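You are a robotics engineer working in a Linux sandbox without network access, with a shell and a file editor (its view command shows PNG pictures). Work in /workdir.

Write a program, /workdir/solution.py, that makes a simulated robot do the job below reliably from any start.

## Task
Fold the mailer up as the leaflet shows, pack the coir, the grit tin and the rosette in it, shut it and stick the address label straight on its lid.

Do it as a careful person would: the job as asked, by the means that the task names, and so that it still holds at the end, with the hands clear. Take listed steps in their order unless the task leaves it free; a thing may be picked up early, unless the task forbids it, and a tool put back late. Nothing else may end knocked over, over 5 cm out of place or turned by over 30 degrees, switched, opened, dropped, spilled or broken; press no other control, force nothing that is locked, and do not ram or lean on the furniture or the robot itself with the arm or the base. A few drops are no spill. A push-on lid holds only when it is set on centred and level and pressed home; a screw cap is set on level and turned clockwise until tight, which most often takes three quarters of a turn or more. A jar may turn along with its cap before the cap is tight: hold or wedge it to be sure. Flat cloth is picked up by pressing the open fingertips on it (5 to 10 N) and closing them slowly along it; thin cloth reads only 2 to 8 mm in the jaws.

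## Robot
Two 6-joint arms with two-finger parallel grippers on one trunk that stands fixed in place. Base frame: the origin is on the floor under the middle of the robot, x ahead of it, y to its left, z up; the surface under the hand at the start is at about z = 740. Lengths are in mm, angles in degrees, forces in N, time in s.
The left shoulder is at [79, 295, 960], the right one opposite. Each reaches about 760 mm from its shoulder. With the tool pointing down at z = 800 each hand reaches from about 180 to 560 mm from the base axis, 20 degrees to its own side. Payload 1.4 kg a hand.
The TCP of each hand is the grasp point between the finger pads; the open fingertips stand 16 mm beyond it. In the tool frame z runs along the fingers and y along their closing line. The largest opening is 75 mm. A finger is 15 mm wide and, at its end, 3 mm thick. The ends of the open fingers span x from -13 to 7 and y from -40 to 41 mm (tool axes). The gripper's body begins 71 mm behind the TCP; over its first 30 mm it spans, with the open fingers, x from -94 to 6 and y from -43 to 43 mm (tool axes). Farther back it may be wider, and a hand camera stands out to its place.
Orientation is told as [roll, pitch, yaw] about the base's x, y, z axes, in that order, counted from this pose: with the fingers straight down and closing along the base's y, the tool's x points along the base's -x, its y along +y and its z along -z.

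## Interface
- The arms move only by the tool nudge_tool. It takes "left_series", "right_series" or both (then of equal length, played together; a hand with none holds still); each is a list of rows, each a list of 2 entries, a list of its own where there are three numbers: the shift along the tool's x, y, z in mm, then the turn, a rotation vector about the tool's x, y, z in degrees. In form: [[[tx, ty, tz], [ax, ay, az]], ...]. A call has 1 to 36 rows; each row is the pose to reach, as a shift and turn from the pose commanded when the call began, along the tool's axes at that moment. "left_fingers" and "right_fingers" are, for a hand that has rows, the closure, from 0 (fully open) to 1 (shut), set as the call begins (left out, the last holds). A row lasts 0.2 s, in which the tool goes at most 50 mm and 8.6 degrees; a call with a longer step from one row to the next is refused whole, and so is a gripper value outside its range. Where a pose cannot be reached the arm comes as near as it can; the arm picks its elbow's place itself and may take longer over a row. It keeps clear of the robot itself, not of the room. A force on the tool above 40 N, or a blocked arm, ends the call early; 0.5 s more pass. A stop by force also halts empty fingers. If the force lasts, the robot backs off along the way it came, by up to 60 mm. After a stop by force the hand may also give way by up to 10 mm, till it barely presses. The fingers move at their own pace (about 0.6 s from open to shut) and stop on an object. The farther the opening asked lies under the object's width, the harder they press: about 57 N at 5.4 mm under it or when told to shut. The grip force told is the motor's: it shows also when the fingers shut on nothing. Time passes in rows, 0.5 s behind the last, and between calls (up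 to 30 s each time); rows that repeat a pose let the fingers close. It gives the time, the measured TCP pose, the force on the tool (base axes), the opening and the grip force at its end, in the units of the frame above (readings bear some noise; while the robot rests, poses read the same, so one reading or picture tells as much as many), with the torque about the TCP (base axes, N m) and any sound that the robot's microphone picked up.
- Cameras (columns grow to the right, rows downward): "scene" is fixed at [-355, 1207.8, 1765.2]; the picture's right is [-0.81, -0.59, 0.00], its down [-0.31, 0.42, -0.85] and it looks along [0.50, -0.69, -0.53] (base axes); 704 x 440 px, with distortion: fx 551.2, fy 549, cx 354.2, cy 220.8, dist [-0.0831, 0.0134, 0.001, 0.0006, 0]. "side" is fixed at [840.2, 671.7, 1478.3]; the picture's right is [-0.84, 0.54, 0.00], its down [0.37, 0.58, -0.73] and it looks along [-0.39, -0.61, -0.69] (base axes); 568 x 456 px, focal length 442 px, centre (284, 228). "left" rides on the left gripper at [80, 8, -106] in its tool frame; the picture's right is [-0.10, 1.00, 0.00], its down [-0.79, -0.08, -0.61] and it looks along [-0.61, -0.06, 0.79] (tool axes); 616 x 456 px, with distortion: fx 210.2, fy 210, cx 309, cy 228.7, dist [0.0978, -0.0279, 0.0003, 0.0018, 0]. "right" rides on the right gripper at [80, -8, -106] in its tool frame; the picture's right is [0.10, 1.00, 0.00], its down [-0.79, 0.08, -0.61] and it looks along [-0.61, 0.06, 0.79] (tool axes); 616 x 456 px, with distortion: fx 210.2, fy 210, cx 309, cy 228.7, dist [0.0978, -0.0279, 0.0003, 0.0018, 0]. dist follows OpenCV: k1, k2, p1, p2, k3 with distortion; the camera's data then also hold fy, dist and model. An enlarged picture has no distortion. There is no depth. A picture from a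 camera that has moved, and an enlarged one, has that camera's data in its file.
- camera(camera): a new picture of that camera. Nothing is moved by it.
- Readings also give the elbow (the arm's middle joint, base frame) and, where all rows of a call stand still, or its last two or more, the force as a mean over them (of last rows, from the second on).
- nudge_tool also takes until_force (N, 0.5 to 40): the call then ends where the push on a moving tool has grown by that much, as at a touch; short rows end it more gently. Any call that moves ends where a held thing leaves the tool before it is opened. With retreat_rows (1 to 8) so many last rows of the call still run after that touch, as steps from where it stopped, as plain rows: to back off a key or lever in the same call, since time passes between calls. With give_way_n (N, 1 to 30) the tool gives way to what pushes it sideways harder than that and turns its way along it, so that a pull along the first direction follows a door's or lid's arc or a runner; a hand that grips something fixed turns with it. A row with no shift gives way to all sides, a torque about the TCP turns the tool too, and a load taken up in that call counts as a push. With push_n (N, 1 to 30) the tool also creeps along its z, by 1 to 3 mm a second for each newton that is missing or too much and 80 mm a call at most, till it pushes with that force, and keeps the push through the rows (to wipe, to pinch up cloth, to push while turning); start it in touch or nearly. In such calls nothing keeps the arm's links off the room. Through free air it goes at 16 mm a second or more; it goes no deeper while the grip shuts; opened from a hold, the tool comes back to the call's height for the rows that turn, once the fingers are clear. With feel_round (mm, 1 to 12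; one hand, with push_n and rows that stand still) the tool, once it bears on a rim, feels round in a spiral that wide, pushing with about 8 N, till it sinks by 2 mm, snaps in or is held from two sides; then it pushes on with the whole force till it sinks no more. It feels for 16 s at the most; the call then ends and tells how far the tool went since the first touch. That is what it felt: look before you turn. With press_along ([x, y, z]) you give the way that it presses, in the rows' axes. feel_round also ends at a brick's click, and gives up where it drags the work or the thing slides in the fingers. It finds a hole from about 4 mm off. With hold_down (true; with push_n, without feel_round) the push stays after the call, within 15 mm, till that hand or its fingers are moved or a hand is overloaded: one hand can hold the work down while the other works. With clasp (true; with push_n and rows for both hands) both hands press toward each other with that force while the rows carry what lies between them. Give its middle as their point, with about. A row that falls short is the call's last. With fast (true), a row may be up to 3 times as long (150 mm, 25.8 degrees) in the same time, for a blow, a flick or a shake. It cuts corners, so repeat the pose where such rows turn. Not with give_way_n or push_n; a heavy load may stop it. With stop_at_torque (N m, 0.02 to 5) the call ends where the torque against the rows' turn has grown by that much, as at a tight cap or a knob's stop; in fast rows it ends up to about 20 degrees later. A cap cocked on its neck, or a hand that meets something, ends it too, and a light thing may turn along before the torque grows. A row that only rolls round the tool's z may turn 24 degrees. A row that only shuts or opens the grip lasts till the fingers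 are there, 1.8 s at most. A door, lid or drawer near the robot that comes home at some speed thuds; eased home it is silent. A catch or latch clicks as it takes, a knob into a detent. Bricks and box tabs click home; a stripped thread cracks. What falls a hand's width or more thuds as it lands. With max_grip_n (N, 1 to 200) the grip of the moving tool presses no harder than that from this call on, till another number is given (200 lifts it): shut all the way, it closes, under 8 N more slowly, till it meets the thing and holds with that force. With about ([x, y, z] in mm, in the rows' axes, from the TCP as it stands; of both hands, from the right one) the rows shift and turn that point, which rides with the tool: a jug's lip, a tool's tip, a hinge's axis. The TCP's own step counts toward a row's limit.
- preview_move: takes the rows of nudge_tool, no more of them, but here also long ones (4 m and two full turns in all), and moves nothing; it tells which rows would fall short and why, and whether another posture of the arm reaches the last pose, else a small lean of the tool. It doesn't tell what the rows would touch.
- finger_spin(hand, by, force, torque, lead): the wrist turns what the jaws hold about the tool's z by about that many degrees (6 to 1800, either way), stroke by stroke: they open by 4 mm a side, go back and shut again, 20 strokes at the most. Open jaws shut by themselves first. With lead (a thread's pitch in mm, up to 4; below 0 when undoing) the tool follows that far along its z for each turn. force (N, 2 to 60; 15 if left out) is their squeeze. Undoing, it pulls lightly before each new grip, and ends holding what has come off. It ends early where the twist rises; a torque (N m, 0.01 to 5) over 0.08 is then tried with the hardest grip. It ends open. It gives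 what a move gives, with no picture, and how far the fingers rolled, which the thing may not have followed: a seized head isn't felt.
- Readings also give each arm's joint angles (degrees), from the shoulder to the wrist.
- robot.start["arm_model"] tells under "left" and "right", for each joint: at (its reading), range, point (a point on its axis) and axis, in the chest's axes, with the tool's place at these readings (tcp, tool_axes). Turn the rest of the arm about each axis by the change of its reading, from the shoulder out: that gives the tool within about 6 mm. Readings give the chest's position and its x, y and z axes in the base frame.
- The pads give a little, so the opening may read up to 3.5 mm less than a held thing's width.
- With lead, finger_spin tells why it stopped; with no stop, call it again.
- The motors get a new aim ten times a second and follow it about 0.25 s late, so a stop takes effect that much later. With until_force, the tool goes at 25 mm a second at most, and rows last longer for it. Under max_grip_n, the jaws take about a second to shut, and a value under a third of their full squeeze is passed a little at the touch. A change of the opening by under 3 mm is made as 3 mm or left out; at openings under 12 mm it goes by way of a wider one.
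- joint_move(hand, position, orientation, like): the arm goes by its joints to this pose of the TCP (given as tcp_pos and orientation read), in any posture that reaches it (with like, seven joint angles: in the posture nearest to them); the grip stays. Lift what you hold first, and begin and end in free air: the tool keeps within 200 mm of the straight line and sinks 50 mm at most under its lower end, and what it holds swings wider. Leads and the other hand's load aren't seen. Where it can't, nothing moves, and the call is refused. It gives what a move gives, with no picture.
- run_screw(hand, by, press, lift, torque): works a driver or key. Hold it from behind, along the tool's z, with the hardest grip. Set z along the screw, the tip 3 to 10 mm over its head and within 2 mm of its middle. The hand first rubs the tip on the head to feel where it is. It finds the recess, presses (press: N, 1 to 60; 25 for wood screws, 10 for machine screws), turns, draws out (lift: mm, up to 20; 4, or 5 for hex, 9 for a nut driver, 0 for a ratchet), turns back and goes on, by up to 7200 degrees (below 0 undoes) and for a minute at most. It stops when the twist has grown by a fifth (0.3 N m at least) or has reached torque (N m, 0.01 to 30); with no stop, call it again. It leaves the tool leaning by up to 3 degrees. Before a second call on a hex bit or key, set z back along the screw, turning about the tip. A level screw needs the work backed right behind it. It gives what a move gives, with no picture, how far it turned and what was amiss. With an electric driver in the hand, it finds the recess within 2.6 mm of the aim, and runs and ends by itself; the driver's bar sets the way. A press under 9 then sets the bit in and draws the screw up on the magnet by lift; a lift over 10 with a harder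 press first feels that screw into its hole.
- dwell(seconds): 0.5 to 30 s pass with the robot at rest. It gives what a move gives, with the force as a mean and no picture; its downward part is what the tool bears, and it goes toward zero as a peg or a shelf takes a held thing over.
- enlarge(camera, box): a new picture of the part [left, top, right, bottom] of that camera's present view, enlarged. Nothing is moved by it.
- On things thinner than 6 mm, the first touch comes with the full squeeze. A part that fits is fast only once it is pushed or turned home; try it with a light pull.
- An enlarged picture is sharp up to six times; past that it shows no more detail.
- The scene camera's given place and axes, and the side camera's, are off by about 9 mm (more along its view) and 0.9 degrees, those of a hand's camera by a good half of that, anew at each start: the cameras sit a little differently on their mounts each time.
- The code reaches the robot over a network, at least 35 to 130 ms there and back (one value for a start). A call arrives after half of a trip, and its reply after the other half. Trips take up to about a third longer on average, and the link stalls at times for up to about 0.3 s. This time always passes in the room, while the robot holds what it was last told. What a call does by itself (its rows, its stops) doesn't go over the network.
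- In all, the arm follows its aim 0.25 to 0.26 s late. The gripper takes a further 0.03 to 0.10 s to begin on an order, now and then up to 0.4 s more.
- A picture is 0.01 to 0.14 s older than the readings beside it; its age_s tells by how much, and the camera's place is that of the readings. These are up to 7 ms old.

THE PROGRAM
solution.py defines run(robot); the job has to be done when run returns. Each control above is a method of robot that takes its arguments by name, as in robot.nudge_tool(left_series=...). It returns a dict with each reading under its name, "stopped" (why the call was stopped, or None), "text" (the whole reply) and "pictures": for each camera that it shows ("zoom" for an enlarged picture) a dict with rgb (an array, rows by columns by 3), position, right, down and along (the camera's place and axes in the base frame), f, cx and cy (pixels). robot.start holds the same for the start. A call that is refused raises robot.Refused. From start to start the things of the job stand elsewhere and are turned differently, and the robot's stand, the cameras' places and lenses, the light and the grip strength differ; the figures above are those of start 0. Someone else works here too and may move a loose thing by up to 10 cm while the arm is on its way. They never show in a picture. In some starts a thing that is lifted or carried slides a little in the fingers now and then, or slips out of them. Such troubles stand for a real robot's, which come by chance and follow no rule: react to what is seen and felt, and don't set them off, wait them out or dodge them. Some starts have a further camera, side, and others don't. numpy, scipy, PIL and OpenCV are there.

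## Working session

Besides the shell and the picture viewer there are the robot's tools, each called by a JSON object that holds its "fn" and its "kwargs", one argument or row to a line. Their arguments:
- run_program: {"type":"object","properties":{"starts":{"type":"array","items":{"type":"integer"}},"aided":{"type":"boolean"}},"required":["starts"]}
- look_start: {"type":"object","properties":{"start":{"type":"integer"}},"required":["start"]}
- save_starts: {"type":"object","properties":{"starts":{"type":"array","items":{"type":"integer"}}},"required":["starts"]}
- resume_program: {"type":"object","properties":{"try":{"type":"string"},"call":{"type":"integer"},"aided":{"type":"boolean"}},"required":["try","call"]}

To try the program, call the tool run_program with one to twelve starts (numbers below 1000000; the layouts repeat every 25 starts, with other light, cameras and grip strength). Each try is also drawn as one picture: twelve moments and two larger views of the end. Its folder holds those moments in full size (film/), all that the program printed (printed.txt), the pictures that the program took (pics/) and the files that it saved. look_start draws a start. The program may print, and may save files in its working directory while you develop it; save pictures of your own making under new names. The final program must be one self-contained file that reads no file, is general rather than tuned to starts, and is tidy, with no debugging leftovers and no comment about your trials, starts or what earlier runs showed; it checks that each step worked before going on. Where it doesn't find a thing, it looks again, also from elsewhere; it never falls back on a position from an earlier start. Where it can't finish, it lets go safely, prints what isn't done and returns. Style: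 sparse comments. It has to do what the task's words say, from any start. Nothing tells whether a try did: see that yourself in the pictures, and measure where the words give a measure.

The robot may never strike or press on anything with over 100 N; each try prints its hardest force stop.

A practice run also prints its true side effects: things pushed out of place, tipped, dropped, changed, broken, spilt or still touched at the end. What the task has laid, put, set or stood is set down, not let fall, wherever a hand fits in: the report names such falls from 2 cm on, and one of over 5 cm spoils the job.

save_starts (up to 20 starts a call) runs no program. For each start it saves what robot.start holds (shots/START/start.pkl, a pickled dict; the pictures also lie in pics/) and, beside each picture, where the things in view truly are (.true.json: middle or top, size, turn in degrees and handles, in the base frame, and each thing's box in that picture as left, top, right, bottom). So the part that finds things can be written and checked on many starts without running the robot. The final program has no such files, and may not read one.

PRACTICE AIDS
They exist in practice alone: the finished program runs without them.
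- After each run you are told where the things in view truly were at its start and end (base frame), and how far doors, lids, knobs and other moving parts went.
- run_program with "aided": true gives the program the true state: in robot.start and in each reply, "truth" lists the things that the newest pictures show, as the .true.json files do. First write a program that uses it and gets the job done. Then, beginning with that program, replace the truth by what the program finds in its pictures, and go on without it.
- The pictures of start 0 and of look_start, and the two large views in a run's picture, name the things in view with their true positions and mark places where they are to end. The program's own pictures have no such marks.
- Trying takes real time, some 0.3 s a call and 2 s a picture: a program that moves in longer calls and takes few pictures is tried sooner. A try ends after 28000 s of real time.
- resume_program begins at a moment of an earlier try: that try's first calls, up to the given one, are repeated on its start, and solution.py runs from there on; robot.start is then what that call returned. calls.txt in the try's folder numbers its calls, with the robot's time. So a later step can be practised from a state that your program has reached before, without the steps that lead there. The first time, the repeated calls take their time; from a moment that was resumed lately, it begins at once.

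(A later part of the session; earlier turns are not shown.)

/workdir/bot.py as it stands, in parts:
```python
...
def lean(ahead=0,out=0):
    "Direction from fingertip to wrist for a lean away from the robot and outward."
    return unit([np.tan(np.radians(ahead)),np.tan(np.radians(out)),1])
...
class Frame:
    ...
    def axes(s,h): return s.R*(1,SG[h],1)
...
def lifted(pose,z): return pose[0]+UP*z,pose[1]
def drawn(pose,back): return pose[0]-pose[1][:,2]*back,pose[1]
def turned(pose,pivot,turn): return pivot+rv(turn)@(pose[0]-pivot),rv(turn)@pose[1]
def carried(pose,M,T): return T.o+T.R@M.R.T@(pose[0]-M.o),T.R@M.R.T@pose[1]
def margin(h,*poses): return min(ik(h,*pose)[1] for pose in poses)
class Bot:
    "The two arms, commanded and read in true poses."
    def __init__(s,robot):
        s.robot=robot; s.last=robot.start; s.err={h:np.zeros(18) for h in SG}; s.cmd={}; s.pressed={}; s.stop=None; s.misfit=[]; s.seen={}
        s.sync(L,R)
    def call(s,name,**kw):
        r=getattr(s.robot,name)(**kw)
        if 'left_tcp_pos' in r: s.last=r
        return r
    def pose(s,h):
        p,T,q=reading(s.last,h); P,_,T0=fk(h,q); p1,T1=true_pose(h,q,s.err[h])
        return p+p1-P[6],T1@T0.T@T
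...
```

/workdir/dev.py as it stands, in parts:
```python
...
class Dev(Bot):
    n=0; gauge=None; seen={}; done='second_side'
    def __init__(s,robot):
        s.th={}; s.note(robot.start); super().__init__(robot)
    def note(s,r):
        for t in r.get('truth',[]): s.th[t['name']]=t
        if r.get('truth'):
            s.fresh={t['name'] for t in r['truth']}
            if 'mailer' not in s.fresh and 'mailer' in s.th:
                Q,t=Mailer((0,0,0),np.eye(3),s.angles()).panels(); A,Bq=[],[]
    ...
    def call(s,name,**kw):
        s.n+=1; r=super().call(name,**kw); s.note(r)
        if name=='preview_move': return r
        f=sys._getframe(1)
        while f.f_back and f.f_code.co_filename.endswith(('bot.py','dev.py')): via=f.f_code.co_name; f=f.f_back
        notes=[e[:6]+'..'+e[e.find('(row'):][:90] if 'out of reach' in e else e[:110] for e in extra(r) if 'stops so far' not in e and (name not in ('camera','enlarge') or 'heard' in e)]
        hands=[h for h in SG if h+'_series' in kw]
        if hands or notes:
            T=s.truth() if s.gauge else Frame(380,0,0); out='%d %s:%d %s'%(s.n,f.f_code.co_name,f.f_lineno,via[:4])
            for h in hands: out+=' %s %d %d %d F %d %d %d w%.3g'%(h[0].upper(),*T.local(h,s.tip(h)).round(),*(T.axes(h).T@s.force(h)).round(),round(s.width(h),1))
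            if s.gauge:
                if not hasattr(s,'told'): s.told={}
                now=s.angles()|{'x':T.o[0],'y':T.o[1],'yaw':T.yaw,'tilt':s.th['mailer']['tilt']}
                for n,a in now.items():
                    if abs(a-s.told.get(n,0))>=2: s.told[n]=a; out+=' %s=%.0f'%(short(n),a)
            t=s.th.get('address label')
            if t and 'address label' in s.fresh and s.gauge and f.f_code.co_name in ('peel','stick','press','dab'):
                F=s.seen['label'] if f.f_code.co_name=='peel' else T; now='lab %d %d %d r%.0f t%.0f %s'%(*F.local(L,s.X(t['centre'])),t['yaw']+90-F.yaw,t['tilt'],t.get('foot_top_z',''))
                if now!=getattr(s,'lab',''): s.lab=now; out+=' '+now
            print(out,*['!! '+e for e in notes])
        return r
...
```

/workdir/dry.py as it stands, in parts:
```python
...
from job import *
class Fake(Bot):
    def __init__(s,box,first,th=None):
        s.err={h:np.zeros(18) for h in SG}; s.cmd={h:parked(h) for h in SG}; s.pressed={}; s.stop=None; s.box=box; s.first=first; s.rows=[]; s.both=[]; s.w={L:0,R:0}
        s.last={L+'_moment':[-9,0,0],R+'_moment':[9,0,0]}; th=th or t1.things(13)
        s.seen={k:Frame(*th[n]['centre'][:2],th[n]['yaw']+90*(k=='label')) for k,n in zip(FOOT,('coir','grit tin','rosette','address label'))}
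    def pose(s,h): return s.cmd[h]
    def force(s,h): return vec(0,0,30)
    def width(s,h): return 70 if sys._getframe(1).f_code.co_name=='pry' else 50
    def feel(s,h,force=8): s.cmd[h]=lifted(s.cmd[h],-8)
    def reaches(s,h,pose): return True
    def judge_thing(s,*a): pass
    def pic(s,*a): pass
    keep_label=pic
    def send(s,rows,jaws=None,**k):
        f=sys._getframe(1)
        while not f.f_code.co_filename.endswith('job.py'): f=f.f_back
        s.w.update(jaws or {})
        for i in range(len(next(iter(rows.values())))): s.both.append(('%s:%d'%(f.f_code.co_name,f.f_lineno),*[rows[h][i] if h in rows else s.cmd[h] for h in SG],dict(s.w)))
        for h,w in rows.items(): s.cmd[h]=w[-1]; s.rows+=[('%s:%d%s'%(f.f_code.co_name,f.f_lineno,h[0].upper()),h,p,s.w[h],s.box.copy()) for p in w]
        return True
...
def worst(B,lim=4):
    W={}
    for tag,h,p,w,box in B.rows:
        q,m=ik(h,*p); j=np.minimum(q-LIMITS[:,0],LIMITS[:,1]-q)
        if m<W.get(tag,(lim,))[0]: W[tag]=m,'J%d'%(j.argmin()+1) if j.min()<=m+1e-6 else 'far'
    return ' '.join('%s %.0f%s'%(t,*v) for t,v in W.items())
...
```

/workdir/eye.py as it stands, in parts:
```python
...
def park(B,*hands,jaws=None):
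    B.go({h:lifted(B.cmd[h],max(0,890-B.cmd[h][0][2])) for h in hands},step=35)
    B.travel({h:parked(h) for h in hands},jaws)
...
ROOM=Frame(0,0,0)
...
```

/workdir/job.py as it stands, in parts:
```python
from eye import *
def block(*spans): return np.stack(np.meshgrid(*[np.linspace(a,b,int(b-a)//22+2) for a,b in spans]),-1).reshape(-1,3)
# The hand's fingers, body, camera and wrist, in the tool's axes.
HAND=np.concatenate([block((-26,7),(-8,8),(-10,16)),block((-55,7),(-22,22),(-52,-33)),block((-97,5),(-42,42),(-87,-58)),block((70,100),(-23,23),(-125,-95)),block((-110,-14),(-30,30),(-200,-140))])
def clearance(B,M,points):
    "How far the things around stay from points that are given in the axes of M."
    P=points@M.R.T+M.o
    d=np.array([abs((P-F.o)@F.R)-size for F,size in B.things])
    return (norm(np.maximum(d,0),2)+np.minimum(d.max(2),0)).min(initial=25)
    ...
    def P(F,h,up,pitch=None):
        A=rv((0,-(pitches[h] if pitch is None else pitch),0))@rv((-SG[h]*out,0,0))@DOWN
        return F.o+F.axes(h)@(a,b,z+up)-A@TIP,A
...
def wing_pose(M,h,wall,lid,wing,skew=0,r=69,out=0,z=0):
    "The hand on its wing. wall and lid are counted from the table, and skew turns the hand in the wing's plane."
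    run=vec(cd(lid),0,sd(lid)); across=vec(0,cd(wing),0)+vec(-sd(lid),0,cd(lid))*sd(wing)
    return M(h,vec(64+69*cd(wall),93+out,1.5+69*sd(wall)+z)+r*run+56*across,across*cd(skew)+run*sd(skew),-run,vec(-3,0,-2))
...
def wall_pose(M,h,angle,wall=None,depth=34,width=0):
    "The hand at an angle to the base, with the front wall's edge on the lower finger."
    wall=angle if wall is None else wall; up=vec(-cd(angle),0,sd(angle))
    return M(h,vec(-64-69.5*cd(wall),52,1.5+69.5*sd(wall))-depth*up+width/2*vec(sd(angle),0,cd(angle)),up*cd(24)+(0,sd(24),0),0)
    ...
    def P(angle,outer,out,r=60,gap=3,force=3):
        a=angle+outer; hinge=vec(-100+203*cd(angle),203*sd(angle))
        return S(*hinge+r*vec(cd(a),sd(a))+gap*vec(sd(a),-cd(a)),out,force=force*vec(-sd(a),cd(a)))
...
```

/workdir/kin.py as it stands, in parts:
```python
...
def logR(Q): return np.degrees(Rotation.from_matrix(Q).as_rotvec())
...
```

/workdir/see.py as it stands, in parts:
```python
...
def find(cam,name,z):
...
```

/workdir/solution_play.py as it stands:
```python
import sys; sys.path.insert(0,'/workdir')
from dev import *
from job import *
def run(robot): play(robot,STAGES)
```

View /workdir/v/a.png

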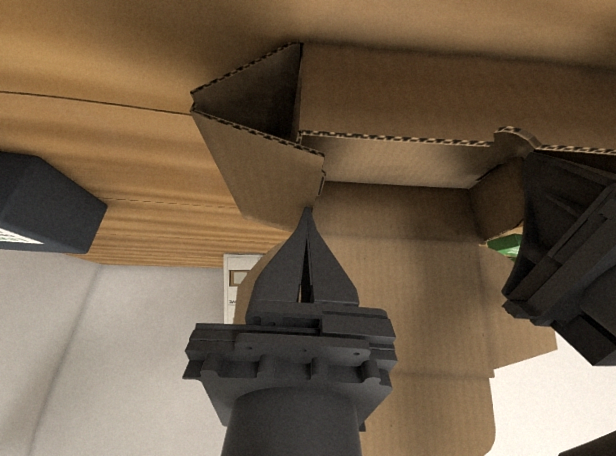

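```bash
cd /workdir && cat > solution.py <<'E'
import sys,os,time,pickle; sys.path.insert(0,'/workdir')
from dev import *
from job import *
def run(robot):
    sys.stdout=open('log.txt','w',buffering=1); B=Bot(robot); n=int(os.getcwd().split('start')[-1]); print(time.strftime('%X'))
    park(B,L,R); B.call('dwell',seconds=25); print(time.strftime('%X'))
    up,cam=[(lean(-30,24),0),(lean(-34,0),-90),(lean(0,10),208),(lean(-20,10),0)][n%4]; out=[]
    def ok(pose):
        p0,T0=B.cmd[R]; q0,q1=ik(R,p0,T0)[0],ik(R,*pose)[0]; far=(pose[0]+(90,0,0),pose[1]); q2=ik(R,*far)[0]
        rows=[fk(R,q) for q in (q0+(q2-q0)*.5,q2,q1)]
        return B.call('preview_move',right_series=[[(T0.T@(P[6]-p0)).tolist(),logR(T0.T@T).tolist()] for P,_,T in rows])['text']
    for b in (-60,0,60,130,200):
        for z in (10,70):
            lo,hi=120,340
            for _ in range(6):
                x=(lo+hi)/2; t=ok(ROOM(R,(x,b,z),up,cam))
                if 'row 3' in t: lo=x; why=t
                else: hi=x
            pose=ROOM(R,(hi,b,z),up,cam); out.append(pose); P=fk(R,ik(R,*pose)[0])[0]
            print(b,z,round(hi),'W',P[4],'J4',P[3],'m%.0f'%ik(R,*pose)[1],why[why.find('row 3'):][:50])
    pickle.dump(out,open('probe.pkl','wb')); print(time.strftime('%X'))
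E
```

```text
(no output)
```

{"fn": "run_program", "kwargs": {
  "starts": [0,1,2,3],
  "aided": true
}}

```text
start 0: the program ran to its end; ended at 34 s after 63 calls; force stops 0; side effects: none; picture: runs/171_start0/film.png
truly, at the start (base frame, mm): mailer middle [409.0, 52.0, 741.0], turned -87.0 degrees; coir middle [541.0, 293.0, 760.0], turned 160.0 degrees; mailer inside top [413.0, 53.0, 743.0], turned -87.0 degrees; grit tin middle [570.0, 373.0, 760.0], turned 160.0 degrees; rosette middle [600.0, 451.0, 766.0], turned 160.0 degrees; address label middle [496.0, -267.0, 815.0], turned -108.0 degrees; mailer right front ear middle [320.0, -82.0, 741.0], turned to -0.0 degrees (shut 90.0, open 0.0); mailer front wall middle [311.0, 47.0, 741.0], turned to 0.0 degrees (shut 90.0, open 0.0); mailer left front ear middle [305.0, 175.0, 741.0], turned to -0.0 degrees (shut 90.0, open 0.0); mailer left wall top middle [400.0, 228.0, 741.0], turned to 0.0 degrees (shut 90.0, open 0.0); mailer left inner wall middle [398.0, 265.0, 741.0], turned to 0.0 degrees (shut 90.0, open 0.0); mailer left outer wall middle [402.0, 190.0, 741.0], turned to 0.0 degrees (shut 90.0, open 0.0); mailer right outer wall middle [417.0, -85.0, 741.0], turned to 0.0 degrees (shut 90.0, open 0.0); mailer right wall top middle [419.0, -123.0, 741.0], turned to 0.0 degrees (shut 90.0, open 0.0); mailer right inner wall middle [421.0, -160.0, 741.0], turned to 0.0 degrees (shut 90.0, open 0.0); mailer left back ear middle [499.0, 186.0, 741.0], turned to 0.0 degrees (shut 90.0, open 0.0)
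truly, at the end (base frame, mm): mailer middle [409.0, 52.0, 741.0], turned -87.0 degrees; coir middle [541.0, 293.0, 760.0], turned 160.0 degrees; mailer inside top [413.0, 53.0, 743.0], turned -87.0 degrees; grit tin middle [570.0, 373.0, 760.0], turned 160.0 degrees; rosette middle [600.0, 451.0, 766.0], turned 160.0 degrees; address label middle [496.0, -267.0, 815.0], turned -108.0 degrees; mailer left inner wall middle [398.0, 265.0, 741.0], turned to 0.0 degrees (shut 90.0, open 0.0); mailer left wall top middle [400.0, 228.0, 741.0], turned to 0.0 degrees (shut 90.0, open 0.0); mailer left front ear middle [305.0, 175.0, 741.0], turned to -0.0 degrees (shut 90.0, open 0.0); mailer left outer wall middle [402.0, 190.0, 741.0], turned to 0.0 degrees (shut 90.0, open 0.0); mailer right inner wall middle [421.0, -160.0, 741.0], turned to 0.0 degrees (shut 90.0, open 0.0); label feeder middle [532.0, -278.0, 777.0], turned -108.0 degrees; mailer right wall top middle [419.0, -123.0, 741.0], turned to 0.0 degrees (shut 90.0, open 0.0); mailer right front ear middle [320.0, -82.0, 741.0], turned to -0.0 degrees (shut 90.0, open 0.0); mailer left back ear middle [499.0, 186.0, 741.0], turned to 0.0 degrees (shut 90.0, open 0.0); mailer right outer wall middle [417.0, -85.0, 741.0], turned to 0.0 degrees (shut 90.0, open 0.0)
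truly, parts that move: mailer right front ear turns from 90 (shut) to 0 (open) degrees: -0 at the start, -0 to -0 on the way, -0 at the end; mailer front wall turns from 90 (shut) to 0 (open) degrees: 0 at the start, 0 to 0 on the way, 0 at the end; mailer left front ear turns from 90 (shut) to 0 (open) degrees: -0 at the start, -0 to -0 on the way, -0 at the end; mailer left wall top turns from 90 (shut) to 0 (open) degrees: 0 at the start, 0 to 0 on the way, 0 at the end; mailer left inner wall turns from 90 (shut) to 0 (open) degrees: 0 at the start, 0 to 0 on the way, 0 at the end; mailer left outer wall turns from 90 (shut) to 0 (open) degrees: 0 at the start, 0 to 0 on the way, 0 at the end; mailer right outer wall turns from 90 (shut) to 0 (open) degrees: 0 at the start, 0 to 0 on the way, 0 at the end; mailer right wall top turns from 90 (shut) to 0 (open) degrees: 0 at the start, 0 to 0 on the way, 0 at the end

start 1: the program crashed; ended at 30 s after 9 calls; force stops 0; side effects: none; picture: runs/171_start1/film.png
truly, at the start (base frame, mm): mailer middle [318.0, 11.0, 741.0], turned -90.0 degrees; coir middle [345.0, 336.0, 760.0], turned 78.0 degrees; mailer inside top [322.0, 11.0, 743.0], turned -90.0 degrees; grit tin middle [428.0, 317.0, 760.0], turned 78.0 degrees; rosette middle [509.0, 298.0, 766.0], turned 78.0 degrees; address label middle [383.0, -396.0, 815.0], turned -59.0 degrees; mailer front wall middle [219.0, 11.0, 741.0], turned to 0.0 degrees (shut 90.0, open 0.0); mailer right front ear middle [220.0, -118.0, 741.0], turned to -0.0 degrees (shut 90.0, open 0.0); mailer right outer wall middle [317.0, -127.0, 741.0], turned to 0.0 degrees (shut 90.0, open 0.0); mailer right wall top middle [317.0, -165.0,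 741.0], turned to 0.0 degrees (shut 90.0, open 0.0); mailer back wall middle [416.0, 10.0, 741.0], turned to -0.0 degrees (shut 90.0, open 0.0); mailer right back ear middle [414.0, -118.0, 741.0], turned to 0.0 degrees (shut 90.0, open 0.0); mailer right inner wall middle [317.0, -202.0, 741.0], turned to 0.0 degrees (shut 90.0, open 0.0); mailer left front ear middle [221.0, 140.0, 741.0], turned to -0.0 degrees (shut 90.0, open 0.0); mailer left outer wall middle [318.0, 149.0, 741.0], turned to 0.0 degrees (shut 90.0, open 0.0); mailer left wall top middle [318.0, 187.0, 741.0], turned to 0.0 degrees (shut 90.0, open 0.0)
truly, at the end (base frame, mm): mailer middle [318.0, 11.0, 741.0], turned -90.0 degrees; coir middle [345.0, 336.0, 760.0], turned 78.0 degrees; mailer inside top [322.0, 11.0, 743.0], turned -90.0 degrees; grit tin middle [428.0, 317.0, 760.0], turned 78.0 degrees; rosette middle [509.0, 298.0, 766.0], turned 78.0 degrees; address label middle [383.0, -396.0, 815.0], turned -59.0 degrees; mailer left inner wall middle [318.0, 224.0, 741.0], turned to 0.0 degrees (shut 90.0, open 0.0); label feeder middle [415.0, -377.0, 777.0], turned -59.0 degrees; mailer right inner wall middle [317.0, -202.0, 741.0], turned to 0.0 degrees (shut 90.0, open 0.0); mailer left wall top middle [318.0, 187.0, 741.0], turned to 0.0 degrees (shut 90.0, open 0.0); goods board middle [428.0, 317.0, 744.0], turned 78.0 degrees; mailer right wall top middle [317.0, -165.0, 741.0], turned to 0.0 degrees (shut 90.0, open 0.0); mailer left outer wall middle [318.0, 149.0, 741.0], turned to 0.0 degrees (shut 90.0, open 0.0); mailer right outer wall middle [317.0, -127.0, 741.0], turned to 0.0 degrees (shut 90.0, open 0.0); mailer left front ear middle [221.0, 140.0, 741.0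], turned to -0.0 degrees (shut 90.0, open 0.0); mailer right front ear middle [220.0, -118.0, 741.0], turned to -0.0 degrees (shut 90.0, open 0.0)
truly, parts that move: mailer front wall turns from 90 (shut) to 0 (open) degrees: 0 at the start, 0 to 0 on the way, 0 at the end; mailer right front ear turns from 90 (shut) to 0 (open) degrees: -0 at the start, -0 to -0 on the way, -0 at the end; mailer right outer wall turns from 90 (shut) to 0 (open) degrees: 0 at the start, 0 to 0 on the way, 0 at the end; mailer right wall top turns from 90 (shut) to 0 (open) degrees: 0 at the start, 0 to 0 on the way, 0 at the end; mailer back wall turns from 90 (shut) to 0 (open) degrees: -0 at the start, -0 to -0 on the way, -0 at the end; mailer right back ear turns from 90 (shut) to 0 (open) degrees: 0 at the start, 0 to 0 on the way, 0 at the end; mailer right inner wall turns from 90 (shut) to 0 (open) degrees: 0 at the start, 0 to 0 on the way, 0 at the end; mailer left front ear turns from 90 (shut) to 0 (open) degrees: -0 at the start, -0 to -0 on the way, -0 at the end
Traceback (most recent call last):
  File "solution.py", line 20, in run
    print(b,z,round(hi),'W',P[4],'J4',P[3],'m%.0f'%ik(R,*pose)[1],why[why.find('row 3'):][:50])
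                                                                  ^^^
UnboundLocalError: cannot access local variable 'why' where it is not associated with a value

start 2: the program ran to its end; ended at 37 s after 63 calls; force stops 0; side effects: none; picture: runs/171_start2/film.png
truly, at the start (base frame, mm): mailer middle [303.0, 32.0, 741.0], turned -75.0 degrees; coir middle [327.0, 424.0, 760.0], turned 38.0 degrees; mailer inside top [307.0, 33.0, 743.0], turned -75.0 degrees; grit tin middle [380.0, 358.0, 760.0], turned 38.0 degrees; rosette middle [431.0, 291.0, 766.0], turned 38.0 degrees; address label middle [353.0, -352.0, 815.0], turned -96.0 degrees; mailer front wall middle [208.0, 6.0, 741.0], turned to 0.0 degrees (shut 90.0, open 0.0); mailer right front ear middle [242.0, -118.0, 741.0], turned to -0.0 degrees (shut 90.0, open 0.0); mailer right outer wall middle [338.0, -102.0, 741.0], turned to 0.0 degrees (shut 90.0, open 0.0); mailer right wall top middle [348.0, -138.0, 741.0], turned to 0.0 degrees (shut 90.0, open 0.0); mailer back wall middle [398.0, 57.0, 741.0], turned to -0.0 degrees (shut 90.0, open 0.0); mailer left front ear middle [176.0, 131.0, 741.0], turned to -0.0 degrees (shut 90.0, open 0.0); mailer right back ear middle [430.0, -68.0, 741.0], turned to 0.0 degrees (shut 90.0, open 0.0); mailer left outer wall middle [268.0, 165.0, 741.0], turned to 0.0 degrees (shut 90.0, open 0.0); mailer right inner wall middle [357.0, -175.0, 741.0], turned to 0.0 degrees (shut 90.0, open 0.0); mailer left wall top middle [258.0, 202.0, 741.0], turned to 0.0 degrees (shut 90.0, open 0.0)
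truly, at the end (base frame, mm): mailer middle [303.0, 32.0, 741.0], turned -75.0 degrees; coir middle [327.0, 424.0, 760.0], turned 38.0 degrees; mailer inside top [307.0, 33.0, 743.0], turned -75.0 degrees; grit tin middle [380.0, 358.0, 760.0], turned 38.0 degrees; rosette middle [431.0, 291.0, 766.0], turned 38.0 degrees; address label middle [353.0, -352.0, 815.0], turned -96.0 degrees; label feeder middle [389.0, -355.0, 777.0], turned -96.0 degrees; mailer left inner wall middle [248.0, 238.0, 741.0], turned to 0.0 degrees (shut 90.0, open 0.0); goods board middle [380.0, 358.0, 744.0], turned 38.0 degrees; mailer left wall top middle [258.0, 202.0, 741.0], turned to 0.0 degrees (shut 90.0, open 0.0); mailer left back ear middle [364.0, 181.0, 741.0], turned to 0.0 degrees (shut 90.0, open 0.0); mailer right inner wall middle [357.0, -175.0, 741.0], turned to 0.0 degrees (shut 90.0, open 0.0); mailer left outer wall middle [268.0, 165.0, 741.0], turned to 0.0 degrees (shut 90.0, open 0.0); mailer right wall top middle [348.0, -138.0, 741.0], turned to 0.0 degrees (shut 90.0, open 0.0); mailer right front ear middle [242.0, -118.0, 741.0], turned to -0.0 degrees (shut 90.0, open 0.0); mailer left lid wing middle [462.0, 196.0, 741.0], turned to 0.0 degrees (shut 90.0, open 0.0)
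truly, parts that move: mailer front wall turns from 90 (shut) to 0 (open) degrees: 0 at the start, 0 to 0 on the way, 0 at the end; mailer right front ear turns from 90 (shut) to 0 (open) degrees: -0 at the start, -0 to -0 on the way, -0 at the end; mailer right outer wall turns from 90 (shut) to 0 (open) degrees: 0 at the start, 0 to 0 on the way, 0 at the end; mailer right wall top turns from 90 (shut) to 0 (open) degrees: 0 at the start, 0 to 0 on the way, 0 at the end; mailer back wall turns from 90 (shut) to 0 (open) degrees: -0 at the start, -0 to -0 on the way, -0 at the end; mailer left front ear turns from 90 (shut) to 0 (open) degrees: -0 at the start, -0 to -0 on the way, -0 at the end; mailer right back ear turns from 90 (shut) to 0 (open) degrees: 0 at the start, 0 to 0 on the way, 0 at the end; mailer left outer wall turns from 90 (shut) to 0 (open) degrees: 0 at the start, 0 to 0 on the way, 0 at the end

start 3: the program ran to its end; ended at 31 s after 63 calls; force stops 0; side effects: none; picture: runs/171_start3/film.png
truly, at the start (base frame, mm): mailer middle [357.0, 59.0, 741.0], turned -109.0 degrees; coir middle [546.0, 377.0, 760.0], turned -99.0 degrees; mailer inside top [361.0, 58.0, 743.0], turned -109.0 degrees; grit tin middle [462.0, 390.0, 760.0], turned -99.0 degrees; rosette middle [380.0, 404.0, 766.0], turned -99.0 degrees; address label middle [417.0, -331.0, 815.0], turned -70.0 degrees; label feeder middle [452.0, -318.0, 777.0], turned -70.0 degrees; mailer left inner wall middle [426.0, 261.0, 741.0], turned to 0.0 degrees (shut 90.0, open 0.0); mailer left front ear middle [307.0, 213.0, 741.0], turned to -0.0 degrees (shut 90.0, open 0.0); mailer left wall top middle [414.0, 226.0, 741.0], turned to 0.0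 degrees (shut 90.0, open 0.0); goods board middle [462.0, 390.0, 744.0], turned -99.0 degrees; mailer left outer wall middle [402.0, 190.0, 741.0], turned to 0.0 degrees (shut 90.0, open 0.0); mailer right inner wall middle [288.0, -142.0, 741.0], turned to 0.0 degrees (shut 90.0, open 0.0); mailer left back ear middle [491.0, 150.0, 741.0], turned to 0.0 degrees (shut 90.0, open 0.0); mailer right wall top middle [300.0, -107.0, 741.0], turned to 0.0 degrees (shut 90.0, open 0.0); mailer front wall middle [264.0, 91.0, 741.0], turned to 0.0 degrees (shut 90.0, open 0.0)
truly, at the end (base frame, mm): mailer middle [357.0, 59.0, 741.0], turned -109.0 degrees; coir middle [546.0, 377.0, 760.0], turned -99.0 degrees; mailer inside top [361.0, 58.0, 743.0], turned -109.0 degrees; grit tin middle [462.0, 390.0, 760.0], turned -99.0 degrees; rosette middle [380.0, 404.0, 766.0], turned -99.0 degrees; address label middle [417.0, -331.0, 815.0], turned -70.0 degrees; mailer left front ear middle [307.0, 213.0, 741.0], turned to -0.0 degrees (shut 90.0, open 0.0); label feeder middle [452.0, -318.0, 777.0], turned -70.0 degrees; mailer left inner wall middle [426.0, 261.0, 741.0], turned to 0.0 degrees (shut 90.0, open 0.0); mailer left wall top middle [414.0, 226.0, 741.0], turned to 0.0 degrees (shut 90.0, open 0.0); mailer left outer wall middle [402.0, 190.0, 741.0], turned to 0.0 degrees (shut 90.0, open 0.0); mailer right inner wall middle [288.0, -142.0, 741.0], turned to 0.0 degrees (shut 90.0, open 0.0); goods board middle [462.0, 390.0, 744.0], turned -99.0 degrees; mailer right wall top middle [300.0, -107.0, 741.0], turned to 0.0 degrees (shut 90.0, open 0.0); mailer front wall middle [264.0, 91.0, 741.0], turned to 0.0 degrees (shut 90.0, open 0.0); mailer right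 outer wall middle [312.0, -71.0, 741.0], turned to 0.0 degrees (shut 90.0, open 0.0)
truly, parts that move: mailer left inner wall turns from 90 (shut) to 0 (open) degrees: 0 at the start, 0 to 0 on the way, 0 at the end; mailer left front ear turns from 90 (shut) to 0 (open) degrees: -0 at the start, -0 to -0 on the way, -0 at the end; mailer left wall top turns from 90 (shut) to 0 (open) degrees: 0 at the start, 0 to 0 on the way, 0 at the end; mailer left outer wall turns from 90 (shut) to 0 (open) degrees: 0 at the start, 0 to 0 on the way, 0 at the end; mailer right inner wall turns from 90 (shut) to 0 (open) degrees: 0 at the start, 0 to 0 on the way, 0 at the end; mailer left back ear turns from 90 (shut) to 0 (open) degrees: 0 at the start, 0 to 0 on the way, 0 at the end; mailer right wall top turns from 90 (shut) to 0 (open) degrees: 0 at the start, 0 to 0 on the way, 0 at the end; mailer front wall turns from 90 (shut) to 0 (open) degrees: 0 at the start, 0 to 0 on the way, 0 at the end
```

```bash
cd /workdir; for d in runs/171_*; do cat $d/log.txt | cut -c1-130; grep -A12 Traceback $d/printed.txt | tail -8; done
```

```text
21:40:49
21:41:15
-60 10 275 W [181.5  36.4 911.3] J4 [168.4  -0.1 974.4] m52 row 3 (row 3: the arm would meet the robot's body;
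-60 70 261 W [167.8  36.4 971.3] J4 [ 156.2    0.1 1034.8] m53 row 3 (row 3: the arm would meet the robot's body;
0 10 275 W [181.5 -23.6 911.3] J4 [165.5 -60.1 973.7] m37 row 3 (row 3: the arm would meet the robot's body;
0 70 261 W [167.8 -23.6 971.3] J4 [ 153.6  -60.1 1034.1] m39 row 3 (row 3: the arm would meet the robot's body;
60 10 275 W [181.5 -83.6 911.3] J4 [ 161.4 -119.5  972.8] m24 row 3 (row 3: the arm would meet the robot's body;
60 70 264 W [171.2 -83.6 971.3] J4 [ 152.6 -119.8 1033.1] m26 row 3 (row 3: the arm would meet the robot's body;
130 10 275 W [ 181.5 -153.6  911.3] J4 [ 154.1 -186.6  971.6] m10 row 3 (row 3: the arm would meet the robot's body;
130 70 264 W [ 171.2 -153.6  971.3] J4 [ 145.5 -187.5 1031.8] m13 row 3 (row 3: the arm would meet the robot's body;
200 10 278 W [ 185.  -223.6  911.3] J4 [ 147.9 -246.2  971.2] m-0 row 3 (row 3: joint 3 at its end (1 is at the shou
200 70 264 W [ 171.2 -223.6  971.3] J4 [ 135.3 -248.3 1031.2] m4 row 3 (row 3: the arm would meet the robot's body;
21:41:28
21:40:51
21:41:16
  File "<frozen runpy>", line 203, in _run_module_as_main
  File "<frozen runpy>", line 88, in _run_code
  File "solution.py", line 20, in run
    print(b,z,round(hi),'W',P[4],'J4',P[3],'m%.0f'%ik(R,*pose)[1],why[why.find('row 3'):][:50])
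                                                                  ^^^
UnboundLocalError: cannot access local variable 'why' where it is not associated with a value
21:40:53
21:41:26
-60 10 230 W [251.4 -10.6 922.7] J4 [245.4 -19.6 995.9] m-1 row 3 (row 3: joint 6 at its end (1 is at the shou
-60 70 230 W [251.4 -10.7 982.7] J4 [ 245.4  -19.6 1055.9] m-1 row 3 (row 3: joint 6 at its end (1 is at the shou
0 10 220 W [241.1 -70.6 922.7] J4 [234.8 -78.6 996. ] m4 row 3 (row 3: the arm would meet the robot's body;
0 70 213 W [234.2 -70.6 982.7] J4 [ 228.   -78.8 1055.9] m3 row 3 (row 3: the arm would meet the robot's body;
60 10 220 W [ 241.1 -130.6  922.7] J4 [ 234.6 -136.7  996.1] m13 row 3 (row 3: the arm would meet the robot's body;
60 70 213 W [ 234.2 -130.7  982.7] J4 [ 227.7 -136.9 1056.1] m12 row 3 (row 3: the arm would meet the robot's body;
130 10 220 W [ 241.1 -200.7  922.7] J4 [ 235.6 -203.7  996.4] m23 row 3 (row 3: the arm would meet the robot's body;
130 70 213 W [ 234.2 -200.7  982.7] J4 [ 228.6 -203.8 1056.4] m26 row 3 (row 3: the arm would meet the robot's body;
200 10 220 W [ 241.1 -270.7  922.7] J4 [ 239.  -271.   996.6] m19 row 3 (row 3: the arm would meet the robot's body;
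200 70 213 W [ 234.2 -270.7  982.7] J4 [ 232.1 -271.  1056.6] m22 row 3 (row 3: the arm would meet the robot's body;
21:41:37
21:40:51
21:41:12
-60 10 258 W [193.5  74.6 925.9] J4 [186.6  55.3 997. ] m69 row 3 (row 3: the arm would meet the robot's body;
-60 70 247 W [183.2  74.6 985.9] J4 [ 176.9   55.6 1057.2] m58 row 3 (row 3: the arm would meet the robot's body;
0 10 258 W [193.5  14.6 925.9] J4 [185.1  -5.2 996.7] m53 row 3 (row 3: the arm would meet the robot's body;
0 70 247 W [183.2  14.6 985.9] J4 [ 175.5   -5.  1056.9] m56 row 3 (row 3: the arm would meet the robot's body;
60 10 258 W [193.5 -45.4 925.9] J4 [182.8 -65.7 996.3] m38 row 3 (row 3: the arm would meet the robot's body;
60 70 247 W [183.2 -45.4 985.9] J4 [ 173.4  -65.5 1056.5] m41 row 3 (row 3: the arm would meet the robot's body;
130 10 258 W [ 193.5 -115.4  925.9] J4 [ 178.9 -135.5  995.6] m23 row 3 (row 3: the arm would meet the robot's body;
130 70 251 W [ 186.6 -115.4  985.9] J4 [ 172.7 -135.6 1055.7] m28 row 3 (row 3: the arm would meet the robot's body;
200 10 258 W [ 193.5 -185.4  925.9] J4 [ 173.  -203.   994.8] m11 row 3 (row 3: the arm would meet the robot's body;
200 70 251 W [ 186.6 -185.4  985.9] J4 [ 166.7 -203.4 1054.9] m16 row 3 (row 3: the arm would meet the robot's body;
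21:41:23
```

```bash
cd /workdir && cp solution_play.py solution.py && python3 - <<'E'
s=open('job.py').read()
i=s.index('def block('); j=s.index('def clearance'); hand=s[i:j]; s=s[:i]+s[j:]
open('job.py','w').write(s)
b=open('bot.py').read()
b=b.replace("def margin(h,*poses): return min(ik(h,*pose)[1] for pose in poses)\n",hand+'''def off_trunk(p,T):
    P=HAND@T.T+p
    return (P[:,0]-np.minimum(162,155-.18*(P[:,2]-900))).min()
def margin(h,*poses): return min(min(ik(h,*pose)[1],off_trunk(*pose)/2+4) for pose in poses)
''')
b=b.replace("s.misfit=[]; s.seen={}","s.misfit=[]; s.seen={}; s.clicks=0")
b=b.replace("        if 'left_tcp_pos' in r: s.last=r\n","        if 'left_tcp_pos' in r: s.last=r\n        s.clicks+=sum(line.count('click') for line in r['text'].split('\\n') if line.startswith('heard'))\n")
open('bot.py','w').write(b)
d=open('dev.py').read().replace("n=0; gauge=None;","n=0; clicks=0; gauge=None;"); open('dev.py','w').write(d)
d=open('dry.py').read().replace("        if m<W.get(tag,(lim,))[0]: W[tag]=m,","        if off_trunk(*p)<0 and off_trunk(*p)<W.get(tag+'T',(0,))[0]: W[tag+'T']=off_trunk(*p),''\n        if m<W.get(tag,(lim,))[0]: W[tag]=m,").replace("class Fake(Bot):\n","class Fake(Bot):\n    clicks=property(lambda s:len(s.rows),lambda s,v:None)\n"); open('dry.py','w').write(d)
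E
cat > t17.py <<'E'
from job import *
h,o=L,R
def aloft(M,pose): return lifted(turned(pose,M.o+M.axes(h)@(0,-246,0),M.R[:,0]*SG[h]*10),25)
for wing,skew in ((8,32),(18,32),(8,24)):
 print(wing,skew)
 for y in (-60,0,90):
  for yaw in (-16,-8,0,8,16):
    out=[]
    for x in (385,400,415,430,445):
        M=Frame(x,y,yaw); F=Frame(x,y,yaw); F.o,F.R=aloft(M,(M.o,M.R)); g=aloft(M,wing_pose(M,h,88,68,wing,skew,66))
        out.append('%3.0f/%3.0f'%(margin(h,g,drawn(g,42)),margin(o,wall_pose(F,o,60,0,5,56),wall_pose(F,o,60,0,34,58),wall_pose(F,o,60),wall_pose(M,o,97))))
    print(y,yaw,*out,sep='\t')
E
python3 t17.py
```

```text
8 32
-60	-16	-28/-10	-35/ -3	-42/  5	-49/ 12	-56/ 20
-60	-8	-15/ -3	-15/  4	-22/ 12	-29/ 16	-36/ 19
-60	0	  8/  1	  3/  9	 -9/ 12	 -9/ 15	-15/ 18
-60	8	 25/  7	 22/ 10	 19/ 13	 13/ 16	  6/ 19
-60	16	 38/ 11	 36/ 14	 34/ 17	 32/ 20	 27/ 24
0	-16	-27/-10	-32/ -3	-39/  5	-46/ 12	-53/ 20
0	-8	-22/ -3	-22/  4	-21/ 12	-27/ 19	-34/ 27
0	0	  0/  1	 -5/  9	-17/ 16	-16/ 23	-16/ 26
0	8	 16/  8	 14/ 16	 11/ 20	  7/ 23	  2/ 25
0	16	 29/ 16	 27/ 19	 25/ 22	 24/ 25	 21/ 28
90	-16	-36/-10	-35/ -3	-39/  5	-46/ 12	-53/ 20
90	-8	-33/ -3	-32/  4	-31/ 12	-31/ 19	-37/ 27
90	0	-16/  1	-27/  9	-28/ 16	-27/ 24	-26/ 31
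90	8	 -0/  8	 -3/ 16	 -6/ 23	-11/ 31	-22/ 35
90	16	 12/ 17	 10/ 24	  9/ 32	  7/ 35	  5/ 29
18 32
-60	-16	-11/-10	-16/ -3	-23/  5	-29/ 12	-36/ 20
-60	-8	  9/ -3	  2/  4	 -6/ 12	-11/ 16	-17/ 19
-60	0	 25/  1	 21/  9	 15/ 12	  8/ 15	  2/ 18
-60	8	 36/  7	 34/ 10	 32/ 13	 27/ 16	 21/ 19
-60	16	 45/ 11	 44/ 14	 42/ 17	 41/ 20	 39/ 24
0	-16	-18/-10	-17/ -3	-20/  5	-26/ 12	-33/ 20
0	-8	  3/ -3	 -2/  4	-13/ 12	-12/ 19	-15/ 27
0	0	 18/  1	 15/  9	 12/ 16	  8/ 23	  2/ 26
0	8	 29/  8	 28/ 16	 26/ 20	 24/ 23	 21/ 25
0	16	 38/ 16	 38/ 19	 36/ 22	 35/ 25	 33/ 28
90	-16	-28/-10	-27/ -3	-26/  5	-27/ 12	-34/ 20
90	-8	-10/ -3	-17/  4	-23/ 12	-22/ 19	-21/ 27
90	0	  4/  1	  2/  9	 -1/ 16	 -6/ 24	-17/ 31
90	8	 15/  8	 14/ 16	 12/ 23	 10/ 31	  8/ 35
90	16	 25/ 17	 24/ 24	 23/ 32	 22/ 35	 21/ 29
8 24
-60	-16	-19/-10	-26/ -3	-33/  5	-40/ 12	-47/ 20
-60	-8	 -2/ -3	-10/  4	-11/ 12	-18/ 16	-25/ 19
-60	0	 23/  1	 19/  9	 12/ 12	  6/ 15	 -2/ 18
-60	8	 37/  7	 37/ 10	 35/ 13	 29/ 16	 22/ 19
-60	16	 40/ 11	 40/ 14	 40/ 17	 40/ 20	 40/ 24
0	-16	-26/-10	-26/ -3	-32/  5	-39/ 12	-46/ 20
0	-8	-13/ -3	-20/  4	-20/ 12	-19/ 19	-26/ 27
0	0	 11/  1	  8/  9	  3/ 16	 -3/ 23	-12/ 26
0	8	 27/  8	 25/ 16	 23/ 20	 21/ 23	 18/ 25
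0	16	 36/ 16	 36/ 19	 36/ 22	 36/ 25	 36/ 28
90	-16	-38/-10	-37/ -3	-36/  5	-43/ 12	-49/ 20
90	-8	-34/ -3	-33/  4	-32/ 12	-31/ 19	-32/ 27
90	0	-10/  1	-15/  9	-23/ 16	-26/ 24	-25/ 31
90	8	  5/  8	  4/ 16	  2/ 23	 -1/ 31	 -5/ 35
90	16	 19/ 17	 18/ 24	 17/ 32	 16/ 35	 15/ 29
```

```bash
cd /workdir; ls; wc -l kin.py see.py bot.py eye.py job.py dev.py; cat kin.py
```

```text
__pycache__
bot.py
cat.py
chk.py
ck
core.py
crop.py
dev.py
dry.py
eye.py
hits.py
job.py
job_bak.py
job_old.py
keep
kin.py
lg
lib0.py
lint.py
model.py
pics
plotlay.py
runs
see.py
shots
solution.py
solution_play.py
start0
steps.py
t1.py
t10.py
t11.py
t12.py
t13.py
t14.py
t15.py
t16.py
t17.py
t2.py
t3.py
t4.py
t5.py
t6.py
t7.py
t8.py
t9.py
v
vis.py
xl.py
   55 kin.py
  247 see.py
  183 bot.py
   97 eye.py
  389 job.py
  127 dev.py
 1098 total
import numpy as np, cv2
from scipy.spatial.transform import Rotation
from scipy.optimize import least_squares
from scipy.ndimage import gaussian_filter1d
L,R='left','right'
SG={L:1,R:-1}
OTHER={L:R,R:L}
TABLE=740.
def vec(*v): return np.array(v,float)
def norm(v,axis=None): return np.linalg.norm(v,axis=axis)
def unit(v): return np.asarray(v,float)/norm(v)
def sd(a): return np.sin(np.radians(a))
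def cd(a): return np.cos(np.radians(a))
def rv(v): return cv2.Rodrigues(np.radians(vec(*v)))[0]
def logR(Q): return np.degrees(Rotation.from_matrix(Q).as_rotvec())
UP=vec(0,0,1)
DOWN=np.diag([-1.,1,-1])
TIP=vec(1,0,16)
EDGE=vec(7,0,16)
LIMITS=vec((-148,173),(-88,118),(2,175),(-88,88),(2,178),(-118,118))
STIFFNESS=vec(280,400,400,25,15,10)
def fk(h,q):
    "Points and axes of the six joints, then the TCP, and the tool's axes."
    y=300*SG[h]
    P=vec((60,y,919),(80,y,960),(80,y,1224),(325,y,1284),(325,y,1210),(325,y,1174.7),(281,y,1043.7))
    A=vec((0,0,-SG[h]),(0,1,0),(0,1,0),(0,1,0),(SG[h],0,0),(0,0,SG[h])); T=DOWN
    for i,angle in enumerate(q-vec(0,0,90,90,90,0)):
        Q=rv(A[i]*angle); P[i+1:]=P[i]+(P[i+1:]-P[i])@Q.T; A[i+1:]=A[i+1:]@Q.T; T=Q@T
    return P,A,T
def ik(h,p,T):
    "Joint angles for a pose, and the margin that is left to the limits."
    W=p+T@(-44,0,-166.3)-(60,300*SG[h],960); az=np.degrees(np.arctan2(W[1],W[0])); Q=rv((0,0,-az)); W=Q@W; T=Q@T
    pitch=np.degrees(np.arctan2(-T[0,2],-T[2,2])); side=np.degrees(np.arcsin(np.clip(T[1,2],-1,1)))
    x,z=W[0]-20+74*sd(pitch),W[2]+74*cd(pitch); upper,fore,far=264,np.hypot(245,60),np.hypot(x,z)
    bend=np.degrees(np.arccos(np.clip((far**2-upper**2-fore**2)/(2*upper*fore),-1,1)))
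    q2=np.degrees(np.arctan2(x,z)-np.arctan2(fore*sd(bend),upper+fore*cd(bend))); q3=bend+13.76
    Q=(rv((0,pitch,0))@rv((side,0,0))).T@T@DOWN
    q=vec(-SG[h]*az,q2,q3,180+pitch-q2-q3,90+SG[h]*side,SG[h]*np.degrees(np.arctan2(Q[1,0],Q[0,0])))
    return q,min((q-LIMITS[:,0]).min(),(LIMITS[:,1]-q).min(),(upper+fore-far)/2)
def axes(z,x):
    z=unit(z); x=unit(x-z*(x@z))
    return np.stack([x,np.cross(z,x),z],1)
# An arm's errors: joint offsets, shift and turn of its foot, shift and turn of its camera.
SPREAD=np.repeat([1.,2.5,4,.6,7,.5],3)
def true_pose(h,q,err):
    P,A,T=fk(h,q); sag=np.zeros(6)
    sag[3:5]=.0045*np.cross(A[3:5],P[6]+T@(-35,0,-95)-P[3:5])@-UP
    P,A,T=fk(h,q+err[:6]+sag); Q=rv(err[9:12])
    return P[1]+err[6:9]+Q@(P[6]-P[1]),Q@T
def read_pose(h,pose,err):
    "What the readings show when the tool truly is at this pose."
    p,T=pose
    for _ in range(2):
        q=ik(h,p,T)[0]; P,A,T0=fk(h,q); p1,T1=true_pose(h,q,err); p,T=pose[0]+P[6]-p1,T0@T1.T@pose[1]
    return p,T
```

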